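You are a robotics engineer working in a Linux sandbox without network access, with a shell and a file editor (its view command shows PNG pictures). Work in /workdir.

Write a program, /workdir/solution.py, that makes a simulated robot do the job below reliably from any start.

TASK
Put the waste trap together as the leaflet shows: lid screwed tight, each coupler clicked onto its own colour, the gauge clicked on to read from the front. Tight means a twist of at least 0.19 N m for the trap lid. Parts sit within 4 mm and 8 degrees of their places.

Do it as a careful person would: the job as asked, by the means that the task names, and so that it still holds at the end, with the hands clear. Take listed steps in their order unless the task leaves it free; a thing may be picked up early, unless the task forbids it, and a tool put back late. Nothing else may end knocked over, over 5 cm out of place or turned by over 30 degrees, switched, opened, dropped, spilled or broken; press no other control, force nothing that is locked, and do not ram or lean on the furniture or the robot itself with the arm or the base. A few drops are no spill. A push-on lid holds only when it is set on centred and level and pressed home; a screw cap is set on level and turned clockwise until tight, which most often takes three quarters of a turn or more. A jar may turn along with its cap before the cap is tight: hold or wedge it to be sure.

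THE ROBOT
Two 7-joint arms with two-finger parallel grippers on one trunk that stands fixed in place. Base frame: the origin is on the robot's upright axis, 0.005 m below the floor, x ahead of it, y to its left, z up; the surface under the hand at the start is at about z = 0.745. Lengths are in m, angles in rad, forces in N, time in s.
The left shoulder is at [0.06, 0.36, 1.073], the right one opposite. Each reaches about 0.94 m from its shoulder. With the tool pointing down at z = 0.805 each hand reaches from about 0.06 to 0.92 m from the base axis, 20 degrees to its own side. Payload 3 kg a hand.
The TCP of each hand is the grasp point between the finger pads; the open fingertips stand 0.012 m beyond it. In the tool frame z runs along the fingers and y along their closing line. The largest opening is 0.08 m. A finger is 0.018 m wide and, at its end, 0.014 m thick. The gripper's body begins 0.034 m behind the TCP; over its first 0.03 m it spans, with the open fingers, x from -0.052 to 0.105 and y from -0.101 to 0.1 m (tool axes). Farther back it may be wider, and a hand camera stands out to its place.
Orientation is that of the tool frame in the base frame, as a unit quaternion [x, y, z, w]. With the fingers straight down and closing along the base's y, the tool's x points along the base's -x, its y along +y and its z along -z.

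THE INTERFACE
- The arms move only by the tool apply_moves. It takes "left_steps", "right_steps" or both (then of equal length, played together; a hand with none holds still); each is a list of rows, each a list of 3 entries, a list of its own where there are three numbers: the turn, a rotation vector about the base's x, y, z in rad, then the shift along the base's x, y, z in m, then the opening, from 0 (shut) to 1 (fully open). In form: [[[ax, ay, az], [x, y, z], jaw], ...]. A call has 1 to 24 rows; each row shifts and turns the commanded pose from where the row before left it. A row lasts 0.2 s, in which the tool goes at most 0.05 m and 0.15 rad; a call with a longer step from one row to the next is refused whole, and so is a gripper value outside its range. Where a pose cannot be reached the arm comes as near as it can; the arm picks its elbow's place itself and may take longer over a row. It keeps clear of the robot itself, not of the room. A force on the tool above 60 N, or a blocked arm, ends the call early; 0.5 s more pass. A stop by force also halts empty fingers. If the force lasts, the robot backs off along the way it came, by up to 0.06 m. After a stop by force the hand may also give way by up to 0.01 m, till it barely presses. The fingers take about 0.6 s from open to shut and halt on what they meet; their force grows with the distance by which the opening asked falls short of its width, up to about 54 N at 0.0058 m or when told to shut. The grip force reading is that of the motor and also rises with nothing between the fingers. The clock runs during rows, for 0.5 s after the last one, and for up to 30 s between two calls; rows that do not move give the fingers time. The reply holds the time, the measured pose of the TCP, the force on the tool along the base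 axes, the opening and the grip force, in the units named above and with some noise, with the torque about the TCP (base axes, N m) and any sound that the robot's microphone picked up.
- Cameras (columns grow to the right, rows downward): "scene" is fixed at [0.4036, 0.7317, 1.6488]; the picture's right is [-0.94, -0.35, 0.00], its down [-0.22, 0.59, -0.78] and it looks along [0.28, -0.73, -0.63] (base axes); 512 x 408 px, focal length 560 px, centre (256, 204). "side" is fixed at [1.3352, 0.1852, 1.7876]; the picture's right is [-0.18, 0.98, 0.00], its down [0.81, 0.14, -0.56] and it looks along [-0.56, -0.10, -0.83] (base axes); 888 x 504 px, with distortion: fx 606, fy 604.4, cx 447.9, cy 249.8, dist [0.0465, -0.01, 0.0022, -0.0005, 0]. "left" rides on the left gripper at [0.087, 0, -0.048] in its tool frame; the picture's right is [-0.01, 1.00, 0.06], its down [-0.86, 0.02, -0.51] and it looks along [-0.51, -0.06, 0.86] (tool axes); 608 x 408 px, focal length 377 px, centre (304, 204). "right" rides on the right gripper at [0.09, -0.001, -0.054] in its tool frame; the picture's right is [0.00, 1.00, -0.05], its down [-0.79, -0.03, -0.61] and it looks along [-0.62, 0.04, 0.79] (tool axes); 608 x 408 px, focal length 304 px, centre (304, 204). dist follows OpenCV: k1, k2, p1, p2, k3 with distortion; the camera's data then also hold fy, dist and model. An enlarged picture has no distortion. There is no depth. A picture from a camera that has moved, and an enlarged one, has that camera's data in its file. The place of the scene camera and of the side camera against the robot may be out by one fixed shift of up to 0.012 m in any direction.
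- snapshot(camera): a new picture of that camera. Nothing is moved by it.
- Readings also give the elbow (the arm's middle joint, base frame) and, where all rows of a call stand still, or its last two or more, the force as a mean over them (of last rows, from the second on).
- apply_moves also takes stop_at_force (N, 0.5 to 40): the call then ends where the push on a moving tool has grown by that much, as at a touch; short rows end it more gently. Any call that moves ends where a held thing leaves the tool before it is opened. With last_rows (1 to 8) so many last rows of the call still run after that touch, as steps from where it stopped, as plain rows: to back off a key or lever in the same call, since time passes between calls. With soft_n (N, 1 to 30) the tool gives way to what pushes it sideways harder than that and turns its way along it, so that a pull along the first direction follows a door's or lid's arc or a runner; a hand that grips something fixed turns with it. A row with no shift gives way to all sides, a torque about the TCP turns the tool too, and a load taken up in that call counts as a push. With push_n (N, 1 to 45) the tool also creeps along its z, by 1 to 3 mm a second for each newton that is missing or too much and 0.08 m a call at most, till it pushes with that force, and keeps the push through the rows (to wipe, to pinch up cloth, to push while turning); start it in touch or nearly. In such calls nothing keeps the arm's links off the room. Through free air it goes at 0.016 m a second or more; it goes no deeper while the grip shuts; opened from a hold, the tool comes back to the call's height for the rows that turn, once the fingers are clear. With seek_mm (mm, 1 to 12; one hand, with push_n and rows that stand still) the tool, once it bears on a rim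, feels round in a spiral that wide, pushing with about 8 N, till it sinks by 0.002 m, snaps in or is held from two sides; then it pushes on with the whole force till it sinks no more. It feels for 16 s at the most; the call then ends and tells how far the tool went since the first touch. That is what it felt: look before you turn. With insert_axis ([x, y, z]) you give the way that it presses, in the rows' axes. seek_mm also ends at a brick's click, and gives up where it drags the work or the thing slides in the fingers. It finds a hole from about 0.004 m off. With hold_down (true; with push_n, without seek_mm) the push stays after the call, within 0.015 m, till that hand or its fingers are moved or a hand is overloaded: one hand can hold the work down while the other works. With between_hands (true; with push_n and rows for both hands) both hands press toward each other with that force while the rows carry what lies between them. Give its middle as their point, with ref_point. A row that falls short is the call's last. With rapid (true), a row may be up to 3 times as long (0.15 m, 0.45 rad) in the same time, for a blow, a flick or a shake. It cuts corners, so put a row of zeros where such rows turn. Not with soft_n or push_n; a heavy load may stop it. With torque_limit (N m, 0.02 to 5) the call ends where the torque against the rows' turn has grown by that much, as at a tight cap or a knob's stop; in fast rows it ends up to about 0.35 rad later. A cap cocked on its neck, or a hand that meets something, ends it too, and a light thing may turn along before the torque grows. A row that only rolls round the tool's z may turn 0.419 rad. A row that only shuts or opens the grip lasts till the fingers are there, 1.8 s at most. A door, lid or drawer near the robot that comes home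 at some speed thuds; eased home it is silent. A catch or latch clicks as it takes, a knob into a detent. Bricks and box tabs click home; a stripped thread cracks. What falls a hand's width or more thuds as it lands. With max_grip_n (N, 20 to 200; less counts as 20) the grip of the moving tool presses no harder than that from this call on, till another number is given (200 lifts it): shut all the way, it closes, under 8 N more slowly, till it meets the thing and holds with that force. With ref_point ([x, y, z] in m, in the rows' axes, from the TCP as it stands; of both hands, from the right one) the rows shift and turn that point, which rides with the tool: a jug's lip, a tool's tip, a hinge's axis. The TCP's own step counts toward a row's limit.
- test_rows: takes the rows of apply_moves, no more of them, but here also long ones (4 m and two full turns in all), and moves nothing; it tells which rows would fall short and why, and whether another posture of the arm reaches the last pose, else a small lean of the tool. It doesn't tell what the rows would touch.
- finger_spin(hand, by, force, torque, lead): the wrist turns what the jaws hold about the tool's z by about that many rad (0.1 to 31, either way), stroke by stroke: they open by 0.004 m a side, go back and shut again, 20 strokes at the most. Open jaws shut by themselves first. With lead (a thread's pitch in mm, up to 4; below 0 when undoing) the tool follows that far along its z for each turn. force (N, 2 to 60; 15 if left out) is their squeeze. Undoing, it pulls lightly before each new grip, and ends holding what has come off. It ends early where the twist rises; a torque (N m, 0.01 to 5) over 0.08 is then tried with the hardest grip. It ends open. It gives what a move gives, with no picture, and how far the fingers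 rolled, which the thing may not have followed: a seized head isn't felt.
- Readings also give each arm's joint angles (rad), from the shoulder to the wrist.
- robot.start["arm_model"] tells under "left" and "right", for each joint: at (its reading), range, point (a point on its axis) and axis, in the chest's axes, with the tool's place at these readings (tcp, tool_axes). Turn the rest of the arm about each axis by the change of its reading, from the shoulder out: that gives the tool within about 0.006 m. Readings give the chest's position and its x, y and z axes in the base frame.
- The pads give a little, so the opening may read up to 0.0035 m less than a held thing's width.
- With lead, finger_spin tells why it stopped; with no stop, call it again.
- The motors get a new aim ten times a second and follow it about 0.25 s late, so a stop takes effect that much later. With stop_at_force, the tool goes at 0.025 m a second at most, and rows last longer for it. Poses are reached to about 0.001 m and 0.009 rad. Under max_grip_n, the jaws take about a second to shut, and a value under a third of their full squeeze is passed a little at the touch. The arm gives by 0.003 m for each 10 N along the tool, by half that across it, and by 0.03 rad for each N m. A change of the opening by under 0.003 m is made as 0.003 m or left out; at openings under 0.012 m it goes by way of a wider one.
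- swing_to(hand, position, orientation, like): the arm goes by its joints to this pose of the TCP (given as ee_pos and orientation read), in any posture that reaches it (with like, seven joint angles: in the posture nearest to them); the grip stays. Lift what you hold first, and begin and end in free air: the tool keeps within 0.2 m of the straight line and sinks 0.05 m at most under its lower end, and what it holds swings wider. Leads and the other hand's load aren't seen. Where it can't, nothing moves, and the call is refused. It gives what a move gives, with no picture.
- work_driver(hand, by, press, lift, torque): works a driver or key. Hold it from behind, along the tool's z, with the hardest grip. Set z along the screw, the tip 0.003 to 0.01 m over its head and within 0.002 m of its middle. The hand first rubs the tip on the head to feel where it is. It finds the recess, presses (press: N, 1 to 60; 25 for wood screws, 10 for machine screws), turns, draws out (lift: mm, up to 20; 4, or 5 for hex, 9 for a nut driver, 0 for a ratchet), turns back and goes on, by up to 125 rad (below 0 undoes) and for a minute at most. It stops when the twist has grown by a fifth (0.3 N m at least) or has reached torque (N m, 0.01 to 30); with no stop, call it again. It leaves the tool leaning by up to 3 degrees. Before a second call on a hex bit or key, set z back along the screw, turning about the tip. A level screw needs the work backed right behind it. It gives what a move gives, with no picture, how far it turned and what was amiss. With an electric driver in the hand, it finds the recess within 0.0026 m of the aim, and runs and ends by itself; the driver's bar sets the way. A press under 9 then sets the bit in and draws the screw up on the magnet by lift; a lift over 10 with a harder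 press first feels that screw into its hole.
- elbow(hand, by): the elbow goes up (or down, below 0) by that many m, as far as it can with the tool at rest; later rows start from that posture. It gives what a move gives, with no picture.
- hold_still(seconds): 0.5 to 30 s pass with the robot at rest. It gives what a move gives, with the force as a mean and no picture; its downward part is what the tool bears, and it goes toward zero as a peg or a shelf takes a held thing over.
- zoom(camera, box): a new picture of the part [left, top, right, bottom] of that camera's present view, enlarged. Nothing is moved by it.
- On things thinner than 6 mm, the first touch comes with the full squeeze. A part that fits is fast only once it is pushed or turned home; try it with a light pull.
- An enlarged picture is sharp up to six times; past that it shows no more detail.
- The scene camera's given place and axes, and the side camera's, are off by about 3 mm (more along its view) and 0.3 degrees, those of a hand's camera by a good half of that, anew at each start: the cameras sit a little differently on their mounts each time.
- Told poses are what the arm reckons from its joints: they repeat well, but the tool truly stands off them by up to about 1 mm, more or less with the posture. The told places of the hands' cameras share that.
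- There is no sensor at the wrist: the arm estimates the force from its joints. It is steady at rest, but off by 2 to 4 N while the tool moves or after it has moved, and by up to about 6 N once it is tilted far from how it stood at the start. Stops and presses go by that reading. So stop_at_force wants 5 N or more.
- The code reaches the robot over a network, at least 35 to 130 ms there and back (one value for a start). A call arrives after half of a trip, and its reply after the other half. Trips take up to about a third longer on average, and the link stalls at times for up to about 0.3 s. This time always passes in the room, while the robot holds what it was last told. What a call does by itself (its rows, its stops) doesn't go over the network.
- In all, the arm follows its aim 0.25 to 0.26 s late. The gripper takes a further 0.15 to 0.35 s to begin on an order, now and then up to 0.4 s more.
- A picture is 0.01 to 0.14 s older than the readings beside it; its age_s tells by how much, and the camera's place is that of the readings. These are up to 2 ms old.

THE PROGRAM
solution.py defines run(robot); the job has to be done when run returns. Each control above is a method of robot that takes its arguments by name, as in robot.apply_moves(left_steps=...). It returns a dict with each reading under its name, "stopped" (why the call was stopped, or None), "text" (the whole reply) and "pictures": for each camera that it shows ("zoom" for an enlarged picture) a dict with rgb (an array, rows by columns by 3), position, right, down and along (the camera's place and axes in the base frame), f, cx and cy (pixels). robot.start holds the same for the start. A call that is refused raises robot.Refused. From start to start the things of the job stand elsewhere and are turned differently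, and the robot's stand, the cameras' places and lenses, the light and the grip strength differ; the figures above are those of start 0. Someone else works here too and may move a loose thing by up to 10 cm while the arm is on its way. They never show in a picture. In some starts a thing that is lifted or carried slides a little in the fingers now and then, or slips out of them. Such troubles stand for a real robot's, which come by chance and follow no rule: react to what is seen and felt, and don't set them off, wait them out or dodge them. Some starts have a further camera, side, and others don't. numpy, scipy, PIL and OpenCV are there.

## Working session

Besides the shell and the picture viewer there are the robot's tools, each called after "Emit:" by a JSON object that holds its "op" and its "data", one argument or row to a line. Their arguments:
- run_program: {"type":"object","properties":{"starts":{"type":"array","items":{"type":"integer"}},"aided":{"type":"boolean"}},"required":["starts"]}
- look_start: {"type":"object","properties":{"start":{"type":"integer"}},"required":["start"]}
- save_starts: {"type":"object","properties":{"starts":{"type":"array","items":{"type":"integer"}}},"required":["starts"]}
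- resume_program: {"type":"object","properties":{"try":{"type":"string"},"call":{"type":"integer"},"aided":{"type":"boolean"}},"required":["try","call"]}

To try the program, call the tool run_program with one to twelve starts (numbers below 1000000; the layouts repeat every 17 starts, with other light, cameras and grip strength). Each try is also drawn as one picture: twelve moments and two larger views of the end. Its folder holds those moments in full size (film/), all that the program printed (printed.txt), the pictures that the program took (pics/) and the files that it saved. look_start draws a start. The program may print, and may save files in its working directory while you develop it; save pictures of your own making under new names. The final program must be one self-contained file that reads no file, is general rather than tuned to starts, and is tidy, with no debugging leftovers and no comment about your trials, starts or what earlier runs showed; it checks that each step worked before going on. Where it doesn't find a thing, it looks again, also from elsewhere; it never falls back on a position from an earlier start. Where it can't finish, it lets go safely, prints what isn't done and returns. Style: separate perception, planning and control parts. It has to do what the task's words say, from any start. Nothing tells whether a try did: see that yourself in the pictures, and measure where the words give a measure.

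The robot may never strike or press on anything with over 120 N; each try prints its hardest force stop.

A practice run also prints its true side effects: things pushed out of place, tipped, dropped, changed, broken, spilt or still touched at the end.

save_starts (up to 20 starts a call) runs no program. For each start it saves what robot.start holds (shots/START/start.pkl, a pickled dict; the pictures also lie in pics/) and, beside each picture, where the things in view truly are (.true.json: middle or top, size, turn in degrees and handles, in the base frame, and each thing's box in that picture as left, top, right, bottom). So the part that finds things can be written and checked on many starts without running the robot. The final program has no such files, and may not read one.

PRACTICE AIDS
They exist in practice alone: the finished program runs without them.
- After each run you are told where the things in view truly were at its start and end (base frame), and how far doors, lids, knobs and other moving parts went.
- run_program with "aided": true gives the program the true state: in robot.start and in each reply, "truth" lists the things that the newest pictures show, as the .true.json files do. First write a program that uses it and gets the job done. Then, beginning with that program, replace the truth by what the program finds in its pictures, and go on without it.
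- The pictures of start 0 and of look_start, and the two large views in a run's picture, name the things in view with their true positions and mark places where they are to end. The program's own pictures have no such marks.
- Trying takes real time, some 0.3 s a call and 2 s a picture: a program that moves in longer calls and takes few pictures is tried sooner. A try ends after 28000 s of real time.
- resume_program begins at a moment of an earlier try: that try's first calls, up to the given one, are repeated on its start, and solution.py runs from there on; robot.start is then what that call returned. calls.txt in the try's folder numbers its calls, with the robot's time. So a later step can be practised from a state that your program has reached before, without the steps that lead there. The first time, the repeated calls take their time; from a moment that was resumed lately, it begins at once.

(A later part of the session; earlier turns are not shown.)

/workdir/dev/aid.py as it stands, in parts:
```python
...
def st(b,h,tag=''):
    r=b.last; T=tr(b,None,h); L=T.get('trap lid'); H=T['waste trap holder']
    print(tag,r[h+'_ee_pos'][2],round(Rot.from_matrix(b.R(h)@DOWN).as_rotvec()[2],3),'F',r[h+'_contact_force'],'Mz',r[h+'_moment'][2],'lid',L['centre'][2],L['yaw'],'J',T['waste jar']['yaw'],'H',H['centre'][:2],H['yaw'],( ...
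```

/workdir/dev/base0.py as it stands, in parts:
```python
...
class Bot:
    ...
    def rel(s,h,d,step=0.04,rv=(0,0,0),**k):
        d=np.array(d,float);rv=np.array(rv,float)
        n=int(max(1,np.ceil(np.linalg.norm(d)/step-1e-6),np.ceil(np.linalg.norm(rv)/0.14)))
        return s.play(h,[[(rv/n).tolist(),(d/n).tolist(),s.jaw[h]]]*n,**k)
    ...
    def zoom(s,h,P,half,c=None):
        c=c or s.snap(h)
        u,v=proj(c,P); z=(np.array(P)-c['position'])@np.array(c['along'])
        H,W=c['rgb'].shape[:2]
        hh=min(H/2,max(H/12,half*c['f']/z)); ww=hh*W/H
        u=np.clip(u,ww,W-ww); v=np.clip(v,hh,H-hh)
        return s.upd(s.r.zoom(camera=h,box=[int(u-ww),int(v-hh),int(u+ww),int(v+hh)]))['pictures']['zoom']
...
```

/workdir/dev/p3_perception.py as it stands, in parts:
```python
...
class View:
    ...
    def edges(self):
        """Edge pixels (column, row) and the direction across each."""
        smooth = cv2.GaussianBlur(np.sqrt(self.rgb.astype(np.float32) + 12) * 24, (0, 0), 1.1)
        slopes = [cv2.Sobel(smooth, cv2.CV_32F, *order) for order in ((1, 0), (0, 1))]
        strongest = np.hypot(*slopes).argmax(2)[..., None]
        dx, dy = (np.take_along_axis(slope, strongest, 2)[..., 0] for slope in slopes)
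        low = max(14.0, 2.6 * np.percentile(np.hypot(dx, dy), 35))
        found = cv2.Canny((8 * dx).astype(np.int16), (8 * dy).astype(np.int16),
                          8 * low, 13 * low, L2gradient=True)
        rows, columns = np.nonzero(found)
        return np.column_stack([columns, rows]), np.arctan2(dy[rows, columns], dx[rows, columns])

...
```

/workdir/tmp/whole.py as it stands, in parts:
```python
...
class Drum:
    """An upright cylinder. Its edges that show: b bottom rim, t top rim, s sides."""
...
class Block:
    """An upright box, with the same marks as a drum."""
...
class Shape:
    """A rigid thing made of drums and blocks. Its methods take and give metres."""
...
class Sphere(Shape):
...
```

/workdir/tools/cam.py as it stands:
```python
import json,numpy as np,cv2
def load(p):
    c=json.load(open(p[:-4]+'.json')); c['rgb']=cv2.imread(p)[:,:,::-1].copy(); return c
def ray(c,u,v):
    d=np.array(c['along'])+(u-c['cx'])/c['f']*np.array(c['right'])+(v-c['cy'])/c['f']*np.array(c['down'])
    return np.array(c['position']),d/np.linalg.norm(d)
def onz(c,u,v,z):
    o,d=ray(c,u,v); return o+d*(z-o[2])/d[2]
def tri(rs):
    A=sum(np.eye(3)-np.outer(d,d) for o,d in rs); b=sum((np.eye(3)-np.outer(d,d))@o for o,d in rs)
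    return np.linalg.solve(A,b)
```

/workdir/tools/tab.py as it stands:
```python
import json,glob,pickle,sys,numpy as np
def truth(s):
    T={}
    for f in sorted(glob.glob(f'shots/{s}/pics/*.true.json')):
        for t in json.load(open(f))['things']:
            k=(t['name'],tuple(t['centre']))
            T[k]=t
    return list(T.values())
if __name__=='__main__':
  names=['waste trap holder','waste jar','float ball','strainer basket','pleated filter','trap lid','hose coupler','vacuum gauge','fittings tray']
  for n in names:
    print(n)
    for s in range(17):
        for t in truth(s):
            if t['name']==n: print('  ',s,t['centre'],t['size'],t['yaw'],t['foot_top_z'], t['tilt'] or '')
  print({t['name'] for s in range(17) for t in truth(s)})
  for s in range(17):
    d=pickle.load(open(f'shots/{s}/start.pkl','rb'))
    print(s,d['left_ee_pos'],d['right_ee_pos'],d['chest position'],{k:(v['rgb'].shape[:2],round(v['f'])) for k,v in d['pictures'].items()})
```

View /workdir/tmp/a.png

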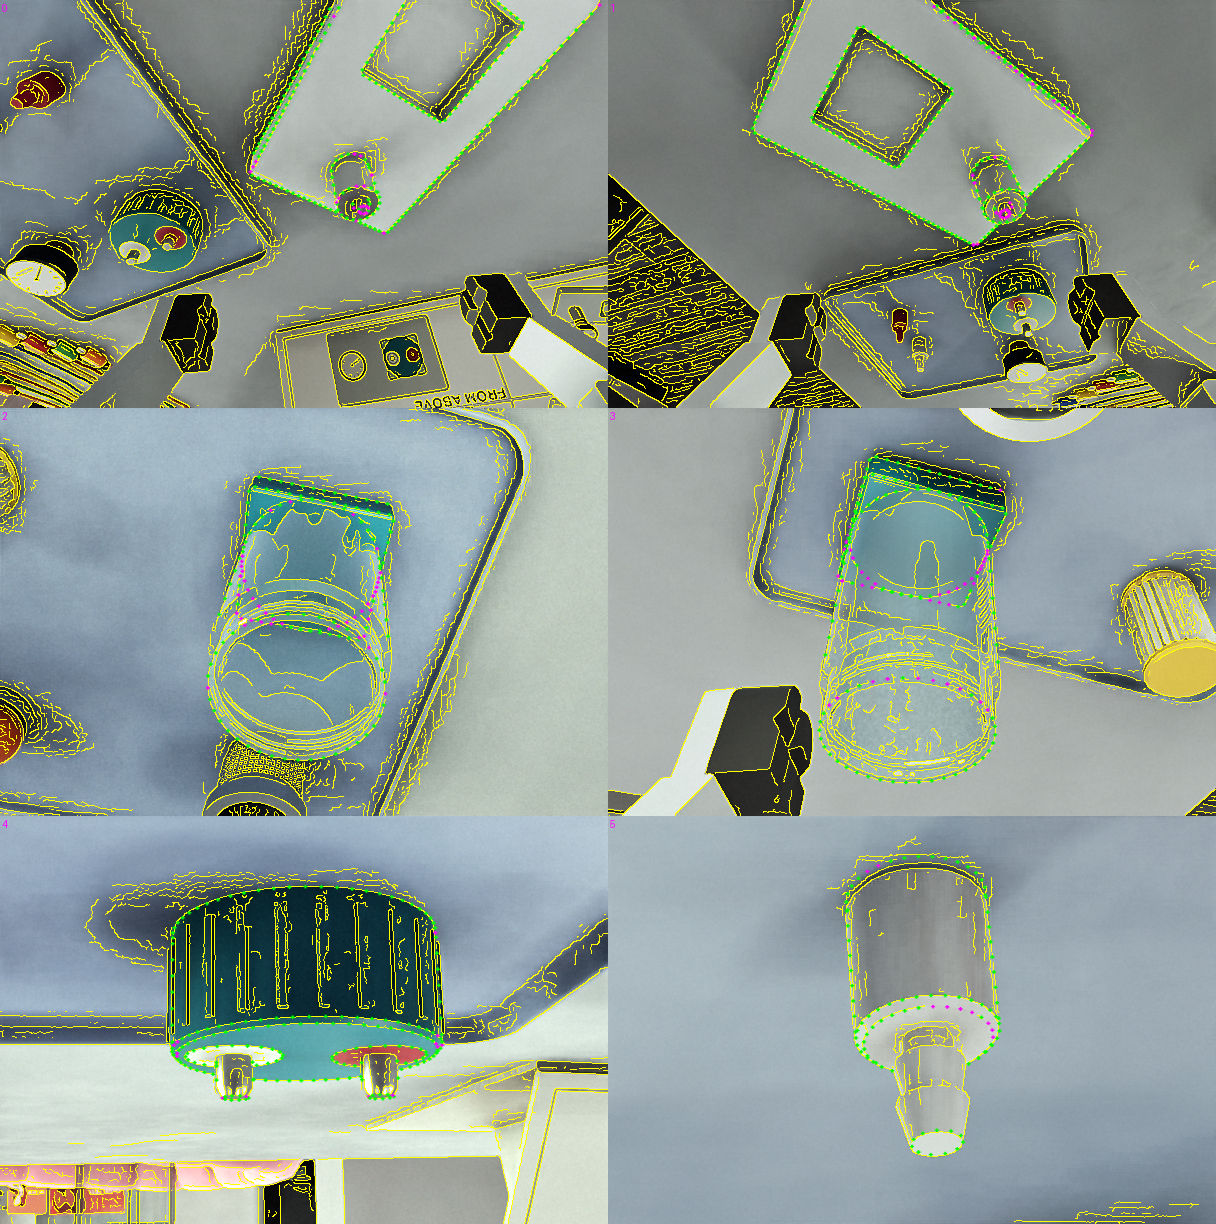

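```bash
cd /workdir; python3 - <<'EOF'
s=open('dev/p3_perception.py').read()
old=s[s.index("        low = max(14.0"):s.index("        return np.column_stack([columns, rows])")]
new='''        steep = np.hypot(dx, dy)
        low = max(13.0, 2.6 * np.percentile(steep, 35))
        found = cv2.Canny((8 * dx).astype(np.int16), (8 * dy).astype(np.int16),
                          8 * low, 13 * low, L2gradient=True) > 0
        no_halo = steep > 0.27 * cv2.dilate(steep, cv2.getStructuringElement(cv2.MORPH_ELLIPSE, (11, 11)))
        no_shadow = np.hypot(*(d - cv2.GaussianBlur(d, (0, 0), 4) for d in (dx, dy))) > 0.33 * steep
        rows, columns = np.nonzero(found & no_halo & no_shadow)
'''
open('dev/p3_perception.py','w').write(s.replace(old,new))
EOF
cat > dev/p2b_dims.py <<'EOF'
POCKET_X, POCKET_FLOOR, HOLDER_TOP = -30.0, 12.0, 26.0
POST_X, POST_TOP = 52.0, 60.0
LID_TOP, PORT_X = 27.0, 16.0


def stem(x, z):
    return [Drum(3.9, z - 1, z + 6.5, "s", x=x), Drum(2.8, z, z + 9.0, "t", x=x)]


SHAPES = {
    "holder": Shape([
        Block(84.2, 54.2, 0.8, HOLDER_TOP - 0.8, top_colour="pale"),
        Block(28.8, 28.8, 20.0, HOLDER_TOP, "t", x=POCKET_X),
        Drum(12.0, HOLDER_TOP, POST_TOP - 1, x=POST_X),
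        Drum(11.0, HOLDER_TOP, POST_TOP, "t", x=POST_X),
        *stem(POST_X, POST_TOP)], spacing=4.0, headings=24),
    "jar": Shape([
        Block(27.6, 27.6, 0.5, 13.4, top_colour="teal", side_colour="teal"),
        Drum(27.5, 14.0, 80.0, "s", opaque=False),
        Drum(25.0, 80.0, 100.0, "t", opaque=False),
        Drum(22.5, 80.0, 100.0, "t", opaque=False)], spacing=4.0, headings=24),
    "ball": Sphere(15.85, "orange"),
    "basket": Shape([
        Drum(21.4, 0.5, 40.0, "bs"),
        Drum(25.0, 40.0, 50.0),
        Drum(18.9, 45.0, 50.0, "t", top_colour="dark")]),
    "filter": Shape([
        Drum(16.6, 0.5, 3.0, "b"),
        Drum(16.4, 3.0, 42.0, "s"),
        Drum(16.7, 42.0, 43.8, "bt"),
        Drum(15.6, 43.0, 45.0, "t", top_colour="yellow")], spacing=2.5),
    "lid": Shape([
        Drum(29.4, 0.0, LID_TOP - 1.2, side_colour="teal"),
        Drum(28.3, 20.0, LID_TOP, "t", top_colour="teal"),
        Drum(10.5, 20.0, LID_TOP + 0.2, "t", x=-PORT_X, top_colour="red"),
        Drum(10.5, 20.0, LID_TOP + 0.2, "t", x=PORT_X, top_colour="pale"),
        *stem(-PORT_X, LID_TOP), *stem(PORT_X, LID_TOP)], headings=12),
    **{f"{name} coupler": Shape([
        Drum(7.95, 0.5, 18.0, side_colour=colour),
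        Drum(7.0, 17.0, 19.0, "t", top_colour=colour),
        Drum(3.5, 19.0, 28.0, ""),
        Drum(2.8, 28.0, 31.0, "t", top_colour=colour)], spacing=1.5)
       for name, colour in (("red", "red"), ("white", "pale"))},
    "gauge": Shape([
        Drum(10.9, 0.5, 14.0, "bs"),
        Drum(21.45, 15.2, 29.4, side_colour="dark"),
        Drum(19.2, 28.0, 31.0, "t", top_colour="pale")], spacing=2.5),
}


EOF
sed -i 's#/0.167#/0.170#' tools/lib.py; sed -i 's/-SHAPES\[NAMES\[n\]\].middle,np.radians(t\[.yaw.\])),1.0)/-0.982*SHAPES[NAMES[n]].middle,np.radians(t["yaw"])),0.982)/' tools/dims.py; python3 tools/dims.py 1 1,holder,3 0,jar,1  "1,white coupler,2" 2,holder,1
```

```text
holder 98.78 [(84.36, 54.42, 1.31, 23.98, 0.0), (28.84, 28.85, 20.0, 26.11, -29.74), (11.68, 26.16, 59.51, 52.09), (11.31, 26.0, 60.21, 52.07), (3.88, 59.0, 66.5, 52.1), (2.64, 60.0, 69.0, 52.21)]
jar 36.83 [(27.47, 27.58, 0.47, 13.9, 0.0), (27.58, 14.0, 80.0, 0.0), (25.33, 80.0, 100.01, 0.0), (23.3, 80.0, 99.99, 0.0)]
ball 15.81 []
basket 24.93 [(21.41, 0.76, 40.0, 0.0), (24.93, 39.92, 49.99, 0.0), (18.84, 45.0, 50.0, 0.0)]
filter 16.7 [(16.6, 0.69, 3.0, 0.0), (16.49, 3.0, 42.0, 0.0), (16.7, 42.08, 43.67, 0.0), (15.57, 43.0, 45.03, 0.0)]
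lid 29.39 [(29.39, 0.11, 25.92, 0.0), (28.38, 20.0, 26.99, 0.0), (10.53, 20.0, 27.07, -15.98), (10.5, 20.0, 27.04, 16.0), (3.96, 26.0, 33.5, -15.96), (2.81, 27.0, 36.02, -15.96), (3.9, 26.0, 33.5, 16.05), (2.81, 27.0, 36.0, 15.96)]
red coupler 7.93 [(7.93, 0.59, 17.28, 0.0), (7.32, 17.0, 18.5, 0.0), (3.5, 19.0, 28.0, 0.0), (2.78, 28.0, 31.01, 0.0)]
white coupler 7.95 [(7.95, 0.21, 17.29, 0.0), (7.32, 17.0, 18.56, 0.0), (3.5, 19.0, 28.0, 0.0), (2.79, 28.0, 31.01, 0.0)]
gauge 21.42 [(10.65, 0.24, 14.0, 0.0), (21.42, 15.15, 29.14, 0.0), (19.15, 28.0, 30.98, 0.0)]
0.9293 [array([-1.9, -0.2,  0.5]), array([-0.1, -0. ,  0.6])] {'hold': (0.7343, 0.83), 'jar': (0.738, 0.8), 'ball': (0.7419, 1.0), 'bask': (0.738, 0.96), 'filt': (0.7382, 0.99), 'lid': (0.7379, 0.95), 'gaug': (0.7382, 1.0), 'red ': (0.7379, 0.98), 'whit': (0.7378, 0.85)}
1.053 [array([-2.1,  0.8, -1.7]), array([ 0. , -0.9, -1.3])] {'hold': (0.7456, 0.82), 'jar': (0.7501, 0.79), 'ball': (0.7543, 1.0), 'bask': (0.75, 0.94), 'filt': (0.7504, 0.96), 'lid': (0.75, 0.8), 'gaug': (0.7492, 0.96), 'red ': (0.7495, 0.96), 'whit': (0.7499, 0.92)}
0.9819 [array([-0.1,  0.5,  3. ]), array([ 0. , -0.1,  0. ])] {'hold': (0.7447, 0.74), 'lid': (0.7484, 0.91), 'gaug': (0.7487, 0.94), 'red ': (0.7484, 0.94), 'filt': (0.7506, 0.95), 'ball': (0.755, 1.0), 'bask': (0.7508, 0.9)}
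```

View /workdir/tmp/a.png

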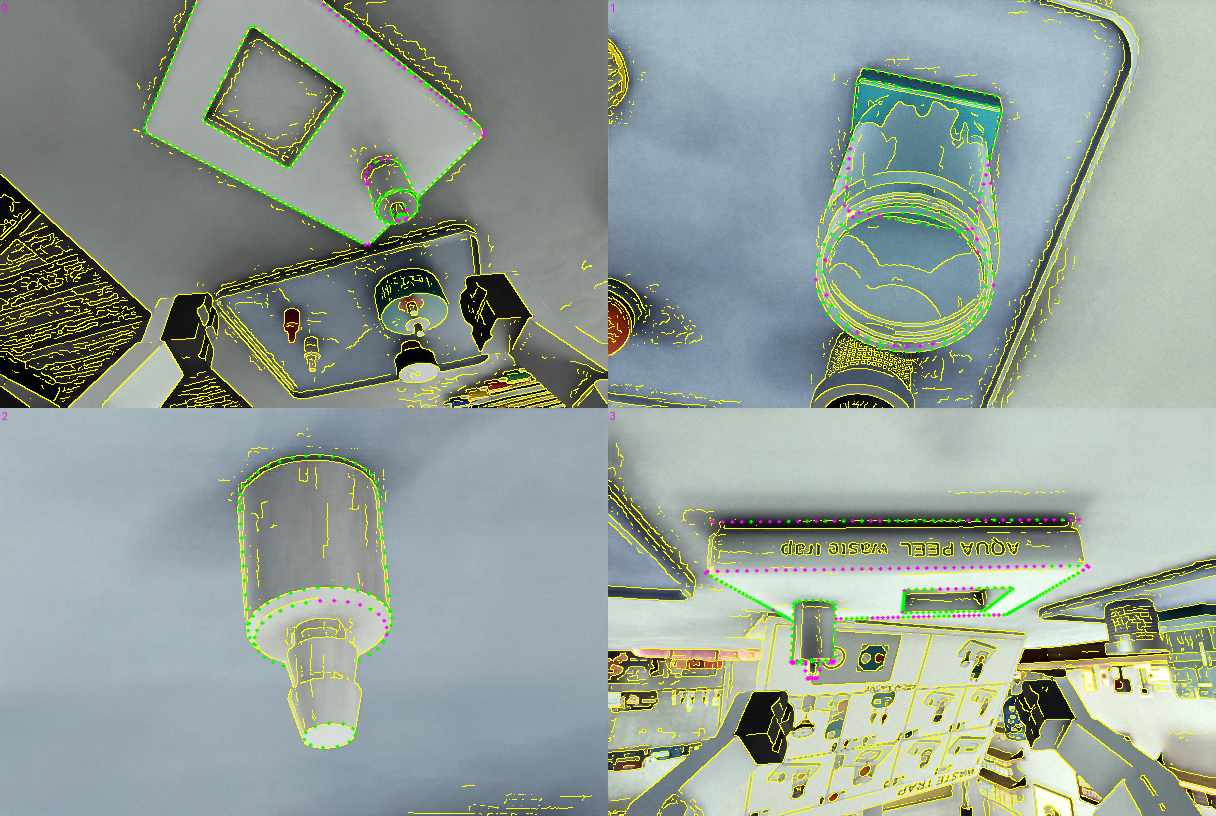

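```bash
cd /workdir; df -h . | tail -1; cat dev/base0.py dev/aid.py - > solution.py <<'EOF'
def run(robot):
    b=Bot(robot); h='left'; b.jaw[h]=0
    b.rel(h,[-0.003,0,-0.02],step=0.003); st(b,h,'press')
    for i in range(4):
        r=b.rel(h,[0,0,0],rv=[0,0,-0.06]); st(b,h)
    print(robot.zoom(camera=h,box=[10.5,10,200,140]).keys(),[k for k in r if not k.startswith(('left','right'))])
EOF
```

```text
/dev/vda        252G  1.8G   80G   3% /
```

Emit:
{"op": "resume_program", "data": {
  "try": "009_start15",
  "call": 179,
  "aided": true
}}

```text
start 15: the program ran to its end; ended at 199 s after 11 calls; force stops 0; side effects: trap lid is still touched; picture: runs/015_start15/film.png
truly, at the start (base frame, m): waste trap holder middle [0.748, 0.267, 0.772], turned -43.0 degrees; waste jar middle [0.704, 0.597, 0.791], turned -75.0 degrees; float ball middle [0.599, 0.47, 0.761], turned -78.0 degrees; strainer basket middle [0.725, 0.496, 0.766], turned -78.0 degrees; pleated filter middle [0.578, 0.571, 0.764], turned -78.0 degrees; trap lid middle [0.811, 0.057, 0.759], turned -78.0 degrees; hose coupler middle [0.688, 0.041, 0.757], turned -78.0 degrees; hose coupler middle [0.699, -0.014, 0.757], turned -78.0 degrees; vacuum gauge middle [0.816, -0.042, 0.757], turned -78.0 degrees; jar tray middle [0.652, 0.534, 0.743], turned -78.0 degrees; fittings tray middle [0.762, -0.001, 0.743], turned -78.0 degrees
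truly, at the end (base frame, m): waste trap holder middle [0.747, 0.267, 0.772], turned -47.0 degrees; waste jar middle [0.726, 0.288, 0.799], turned -49.0 degrees; float ball middle [0.727, 0.288, 0.779], turned -103.0 degrees; strainer basket middle [0.727, 0.288, 0.833], turned -109.0 degrees; trap lid middle [0.726, 0.288, 0.854], turned -31.0 degrees; hose coupler middle [0.688, 0.041, 0.757], turned -78.0 degrees; hose coupler middle [0.699, -0.014, 0.757], turned -78.0 degrees; vacuum gauge middle [0.816, -0.042, 0.757], turned -78.0 degrees; jar tray middle [0.652, 0.534, 0.743], turned -78.0 degrees; waste trap leaflet middle [1.031, 0.358, 0.87], turned -87.0 degrees; fittings tray middle [0.762, -0.001, 0.743], turned -78.0 degrees
press 0.8562 -0.865 F [-7.5, 0.9, 33.4] Mz 0.17 lid 0.854 -28.0 J -46.0 H [0.747, 0.267] -46.0  []
 0.8564 -0.896 F [-5.7, 1.7, 32.8] Mz 0.7 lid 0.854 -30.0 J -48.0 H [0.747, 0.267] -46.0  []
 0.8564 -0.91 F [-6.5, 0.4, 32.5] Mz 2.28 lid 0.854 -30.0 J -49.0 H [0.747, 0.267] -46.0  []
 0.8558 -0.971 F [-6.3, -1.0, 30.6] Mz 2.17 lid 0.854 -31.0 J -49.0 H [0.747, 0.267] -47.0  []
 0.8548 -1.055 F [-7.3, -1.4, 29.5] Mz 1.65 lid 0.854 -31.0 J -49.0 H [0.747, 0.267] -47.0  []
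dict_keys(['stopped', 'text', '3.14 times; it has an f, cx and cy of its own', 'truth', 'pictures']) ['stopped', 'text', 'time_s', 'chest position', 'chest axes', 'truth', 'pictures']
```

```bash
cd /workdir; cat > tmp/m.py <<'EOF'
import sys; sys.path.insert(0,'tools')
from cam import *
import pickle
np.set_printoptions(precision=4,suppress=True)
a=load('runs/002_start0/pics/001_zoom.png')
A=onz(a,166,393,0.746);B=onz(a,461,240,0.746); print(A,B,np.linalg.norm(A-B), onz(a,83,316,0.745))
e=(B-A)/np.linalg.norm(B-A); n=np.cross([0,0,1],e)
for P,uv in((A,(42,134)),(B,(369,10))):
    o,d=ray(a,*uv); X=o+d*((P-o)@e)/(d@e); print((X-P)@n,(X-P)[2])
D,T=pickle.load(open('runs/014_start10/data.pkl','rb'))
c=D[0]['pic']; A=onz(c,297/.85,(576-346)/.85,0.746);B=onz(c,98/.85,(601-346)/.85,0.746); print(A,B,np.linalg.norm(A-B))
c=D[2]['pic']; A=onz(c,(1497-1032)/.85,(556-346)/.85,0.746);B=onz(c,(1284-1032)/.85,(585-346)/.85,0.746); print(A,B,np.linalg.norm(A-B))
EOF
python3 tmp/m.py
```

```text
[ 1.1325 -0.0395  0.746 ] [ 0.944  -0.4216  0.746 ] 0.4260097216166579 [ 1.304  -0.1204  0.745 ]
0.15519469957069018 0.2614686393906466
0.15882161483560836 0.26414658874518226
[0.9496 0.551  0.746 ] [0.9863 0.132  0.746 ] 0.4206352702892377
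[0.9464 0.547  0.746 ] [0.9888 0.131  0.746 ] 0.41821481284123685
```

```bash
cd /workdir; ls; ls dev tools runs; cat dev/p1_geometry.py; cat dev/p2_models.py
```

```text
dev
pics
runs
shots
solution.py
start0
tmp
tools
dev:
aid.py
base0.py
p1_geometry.py
p2_models.py
p2b_dims.py
p3_perception.py

runs:
002_start0
003_start0
004_start15
005_start15
006_start15
007_start15
008_start15
009_start15
010_start15
011_start15
013_start9
014_start10
014_start9
015_start15

tools:
cam.py
dims.py
lib.py
mont.py
tab.py
"""Puts the waste trap together as its leaflet shows.

The parts of this file: geometry, part models, perception, planning, control and the job.
"""
import itertools
from dataclasses import dataclass, field
from functools import cached_property

import cv2
import numpy as np
from scipy.spatial import cKDTree
from scipy.spatial.transform import Rotation

# ======================================================================================
# Geometry: poses are 4 x 4 matrices, lengths are in m
# ======================================================================================

MM = 1e-3
UP = np.array([0.0, 0.0, 1.0])
TOOL_DOWN = np.diag([-1.0, 1.0, -1.0])


class Trouble(Exception):
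    """A step did not work."""


def turn(rotvec):
    return Rotation.from_rotvec(rotvec).as_matrix()


def rotvec_of(matrix):
    return Rotation.from_matrix(matrix).as_rotvec()


def pose_of(rotation, position):
    pose = np.eye(4)
    pose[:3, :3], pose[:3, 3] = rotation, position
    return pose


def standing(position, yaw=0.0):
    return pose_of(turn(UP * yaw), position)


def shifted(pose, by):
    return pose_of(pose[:3, :3], pose[:3, 3] + by)


def turned_about(pose, rotvec, pivot):
    rotation = turn(rotvec)
    return pose_of(rotation @ pose[:3, :3], pivot + rotation @ (pose[:3, 3] - pivot))


def inverse(pose):
    return pose_of(pose[:3, :3].T, -pose[:3, :3].T @ pose[:3, 3])


def apply(pose, points):
    return np.asarray(points) @ pose[:3, :3].T + pose[:3, 3]


def unit(vectors):
    return vectors / np.maximum(np.linalg.norm(vectors, axis=-1, keepdims=True), 1e-12)


def wrap(angle):
    return (angle + np.pi) % (2 * np.pi) - np.pi


def heading(vector):
    return np.arctan2(vector[1], vector[0])


def yaw_of(pose):
    return heading(pose[:3, 0])


def lean_of(pose):
    return np.arccos(np.clip(pose[2, 2], -1, 1))


def tool_rotation(yaw, tilt=0.0):
    """Fingers down, turned by yaw; a positive tilt swings the fingertips away from the camera."""
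    return turn(UP * yaw) @ turn([0, -tilt, 0]) @ TOOL_DOWN


# ======================================================================================
# Part models: nominal sizes in mm, z up from the foot; the kit's scale is measured
# ======================================================================================


def segment(start, end, spacing):
    """Points along a line, with their tangents, as rows of six numbers."""
    start, end = np.array(start, float), np.array(end, float)
    count = max(2, int(np.linalg.norm(end - start) / spacing))
    share = (np.arange(count)[:, None] + 0.5) / count
    return np.hstack([start + share * (end - start), np.tile(unit(end - start), (count, 1))])


def slab(origin, ray, low, high):
    """The stretch of each ray that lies between two planes."""
    ray = np.where(np.abs(ray) < 1e-9, 1e-9, ray)
    first, second = (low - origin) / ray, (high - origin) / ray
    return np.minimum(first, second), np.maximum(first, second)


@dataclass
class Drum:
    """An upright cylinder. Its edges that show: b bottom rim, t top rim, s sides."""
    radius: float
    bottom: float
    top: float
    edges: str = "bts"
    x: float = 0.0
    top_colour: str = ""
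    side_colour: str = ""
    opaque: bool = True

    def rim(self, z, spacing, share=1.0):
        angle = np.linspace(0, 2 * np.pi, max(10, int(6.3 * self.radius * share / spacing)), False)
        cos, sin, zero = np.cos(angle), np.sin(angle), np.zeros_like(angle)
        radius = self.radius * share
        return np.stack([self.x + radius * cos, radius * sin, zero + z, -sin, cos, zero], 1)

    def sides(self, eye, spacing):
        toward = eye[:2] - [self.x, 0]
        half = np.arccos(min(1.0, self.radius / max(np.linalg.norm(toward), 1e-6)))
        feet = [(self.x + self.radius * np.cos(angle), self.radius * np.sin(angle))
                for angle in heading(toward) + np.array([-half, half])]
        spacing = spacing / max(0.2, np.linalg.norm(toward) / np.linalg.norm(eye))
        return [segment((*foot, self.bottom), (*foot, self.top), spacing) for foot in feet]

    def crossing(self, points, rays, skin):
        flat, along = points[:, :2] - [self.x, 0], rays[:, :2]
        a = np.maximum((along ** 2).sum(1), 1e-9)
        b = (flat * along).sum(1)
        square = b * b - a * ((flat ** 2).sum(1) - (self.radius - skin) ** 2)
        root = np.sqrt(np.maximum(square, 0))
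        return (-b - root) / a, (-b + root) / a


@dataclass
class Block:
    """An upright box, with the same marks as a drum."""
    half_x: float
    half_y: float
    bottom: float
    top: float
    edges: str = "bt"
    x: float = 0.0
    y: float = 0.0
    top_colour: str = ""
    side_colour: str = ""
    opaque: bool = True

    def rim(self, z, spacing, share=1.0):
        corners = [(self.x + i * share * self.half_x, self.y + j * share * self.half_y, z)
                   for i, j in ((1, 1), (-1, 1), (-1, -1), (1, -1))]
        return np.vstack([segment(corners[i - 1], corners[i], spacing) for i in range(4)])

    def crossing(self, points, rays, skin):
        half_x, half_y = self.half_x - skin, self.half_y - skin
        in_x = slab(points[:, 0] - self.x, rays[:, 0], -half_x, half_x)
        in_y = slab(points[:, 1] - self.y, rays[:, 1], -half_y, half_y)
        return np.maximum(in_x[0], in_y[0]), np.minimum(in_x[1], in_y[1])


class Shape:
    """A rigid thing made of drums and blocks. Its methods take and give metres."""
    SKIN = 0.12

    def __init__(self, solids, spacing=3.0, marks=(), headings=1):
        self.solids, self.spacing, self.headings = solids, spacing, headings
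        self.marks = [segment(start, end, spacing) for start, end in marks]
        self.height = max(solid.top for solid in solids) * MM
        self.middle = UP * self.height / 2

    @cached_property
    def rims(self):
        return np.vstack(self.marks + [
            solid.rim(z, self.spacing) for solid in self.solids
            for key, z in (("b", solid.bottom), ("t", solid.top)) if key in solid.edges])

    @cached_property
    def patches(self):
        """Points on the coloured faces, and the index of each one's colour."""
        found = []
        for solid in self.solids:
            if solid.top_colour:
                found += [(solid.rim(solid.top, 2 * self.spacing, share), solid.top_colour)
                          for share in (0.5, 0.8)]
            if solid.side_colour:
                found += [(solid.rim(z, 2 * self.spacing), solid.side_colour)
                          for z in np.linspace(solid.bottom, solid.top, 4)[1:3]]
        points = np.vstack([rim[:, :3] for rim, _ in found]) * MM
        return points, np.hstack([[COLOURS.index(name)] * len(rim) for rim, name in found])

    @cached_property
    def cloud(self):
        """Points all over the surface, for clearances."""
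        rims = []
        for solid in self.solids:
            levels = np.linspace(solid.bottom, solid.top, 2 + int((solid.top - solid.bottom) / 12))
            rims += [solid.rim(z, 6.0) for z in levels]
            rims += [solid.rim(solid.top, 9.0, share) for share in (0.3, 0.65)]
        points = np.vstack(rims)[:, :3]
        return points[np.unique(np.round(points / 3.5), axis=0, return_index=True)[1]] * MM

    @cached_property
    def radius(self):
        return np.linalg.norm(self.cloud[:, :2], axis=1).max()

    def outline(self, eye):
        """The edge points that an eye at this place sees, and their tangents."""
        sides = [line for solid in self.solids if "s" in solid.edges
                 for line in solid.sides(eye / MM, self.spacing)]
        edges = np.vstack([self.rims] + sides)
        edges = edges[~self.hides(edges[:, :3] * MM, eye)]
        return edges[:, :3] * MM, edges[:, 3:]

    def hides(self, points, eye, glass=False):
        rays, points = (eye - points) / MM, points / MM
        hidden = np.zeros(len(points), bool)
        for solid in self.solids:
            if solid.opaque or glass:
                enter, leave = solid.crossing(points, rays, self.SKIN)
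                low, high = slab(points[:, 2], rays[:, 2], solid.bottom + self.SKIN,
                                 solid.top - self.SKIN)
                hidden |= np.maximum(np.maximum(enter, low), 0) < np.minimum(np.minimum(leave, high), 1)
        return hidden


class Sphere(Shape):
    def __init__(self, radius, colour):
        rise = radius * np.array([0.3, 0.6, 0.85, 0.98])
        super().__init__([Drum(np.sqrt(radius ** 2 - z ** 2), radius - z, radius + z,
                               side_colour=colour) for z in rise], spacing=4.0)
        self.radius, self.height, self.middle = radius * MM, 2 * radius * MM, UP * radius * MM

    def outline(self, eye):
        toward = eye - self.middle
        sine, axis = self.radius / np.linalg.norm(toward), unit(toward)
        angles = np.linspace(0, 2 * np.pi, 60, False)
        outward = turn(angles[:, None] * axis) @ unit(np.cross(axis, [1.0, 0.3, 0.0]))
        points = self.middle + self.radius * (sine * axis + np.sqrt(1 - sine ** 2) * outward)
        return points, np.cross(axis, outward)


COLOURS = ("teal", "red", "orange", "yellow", "dark", "pale")
```

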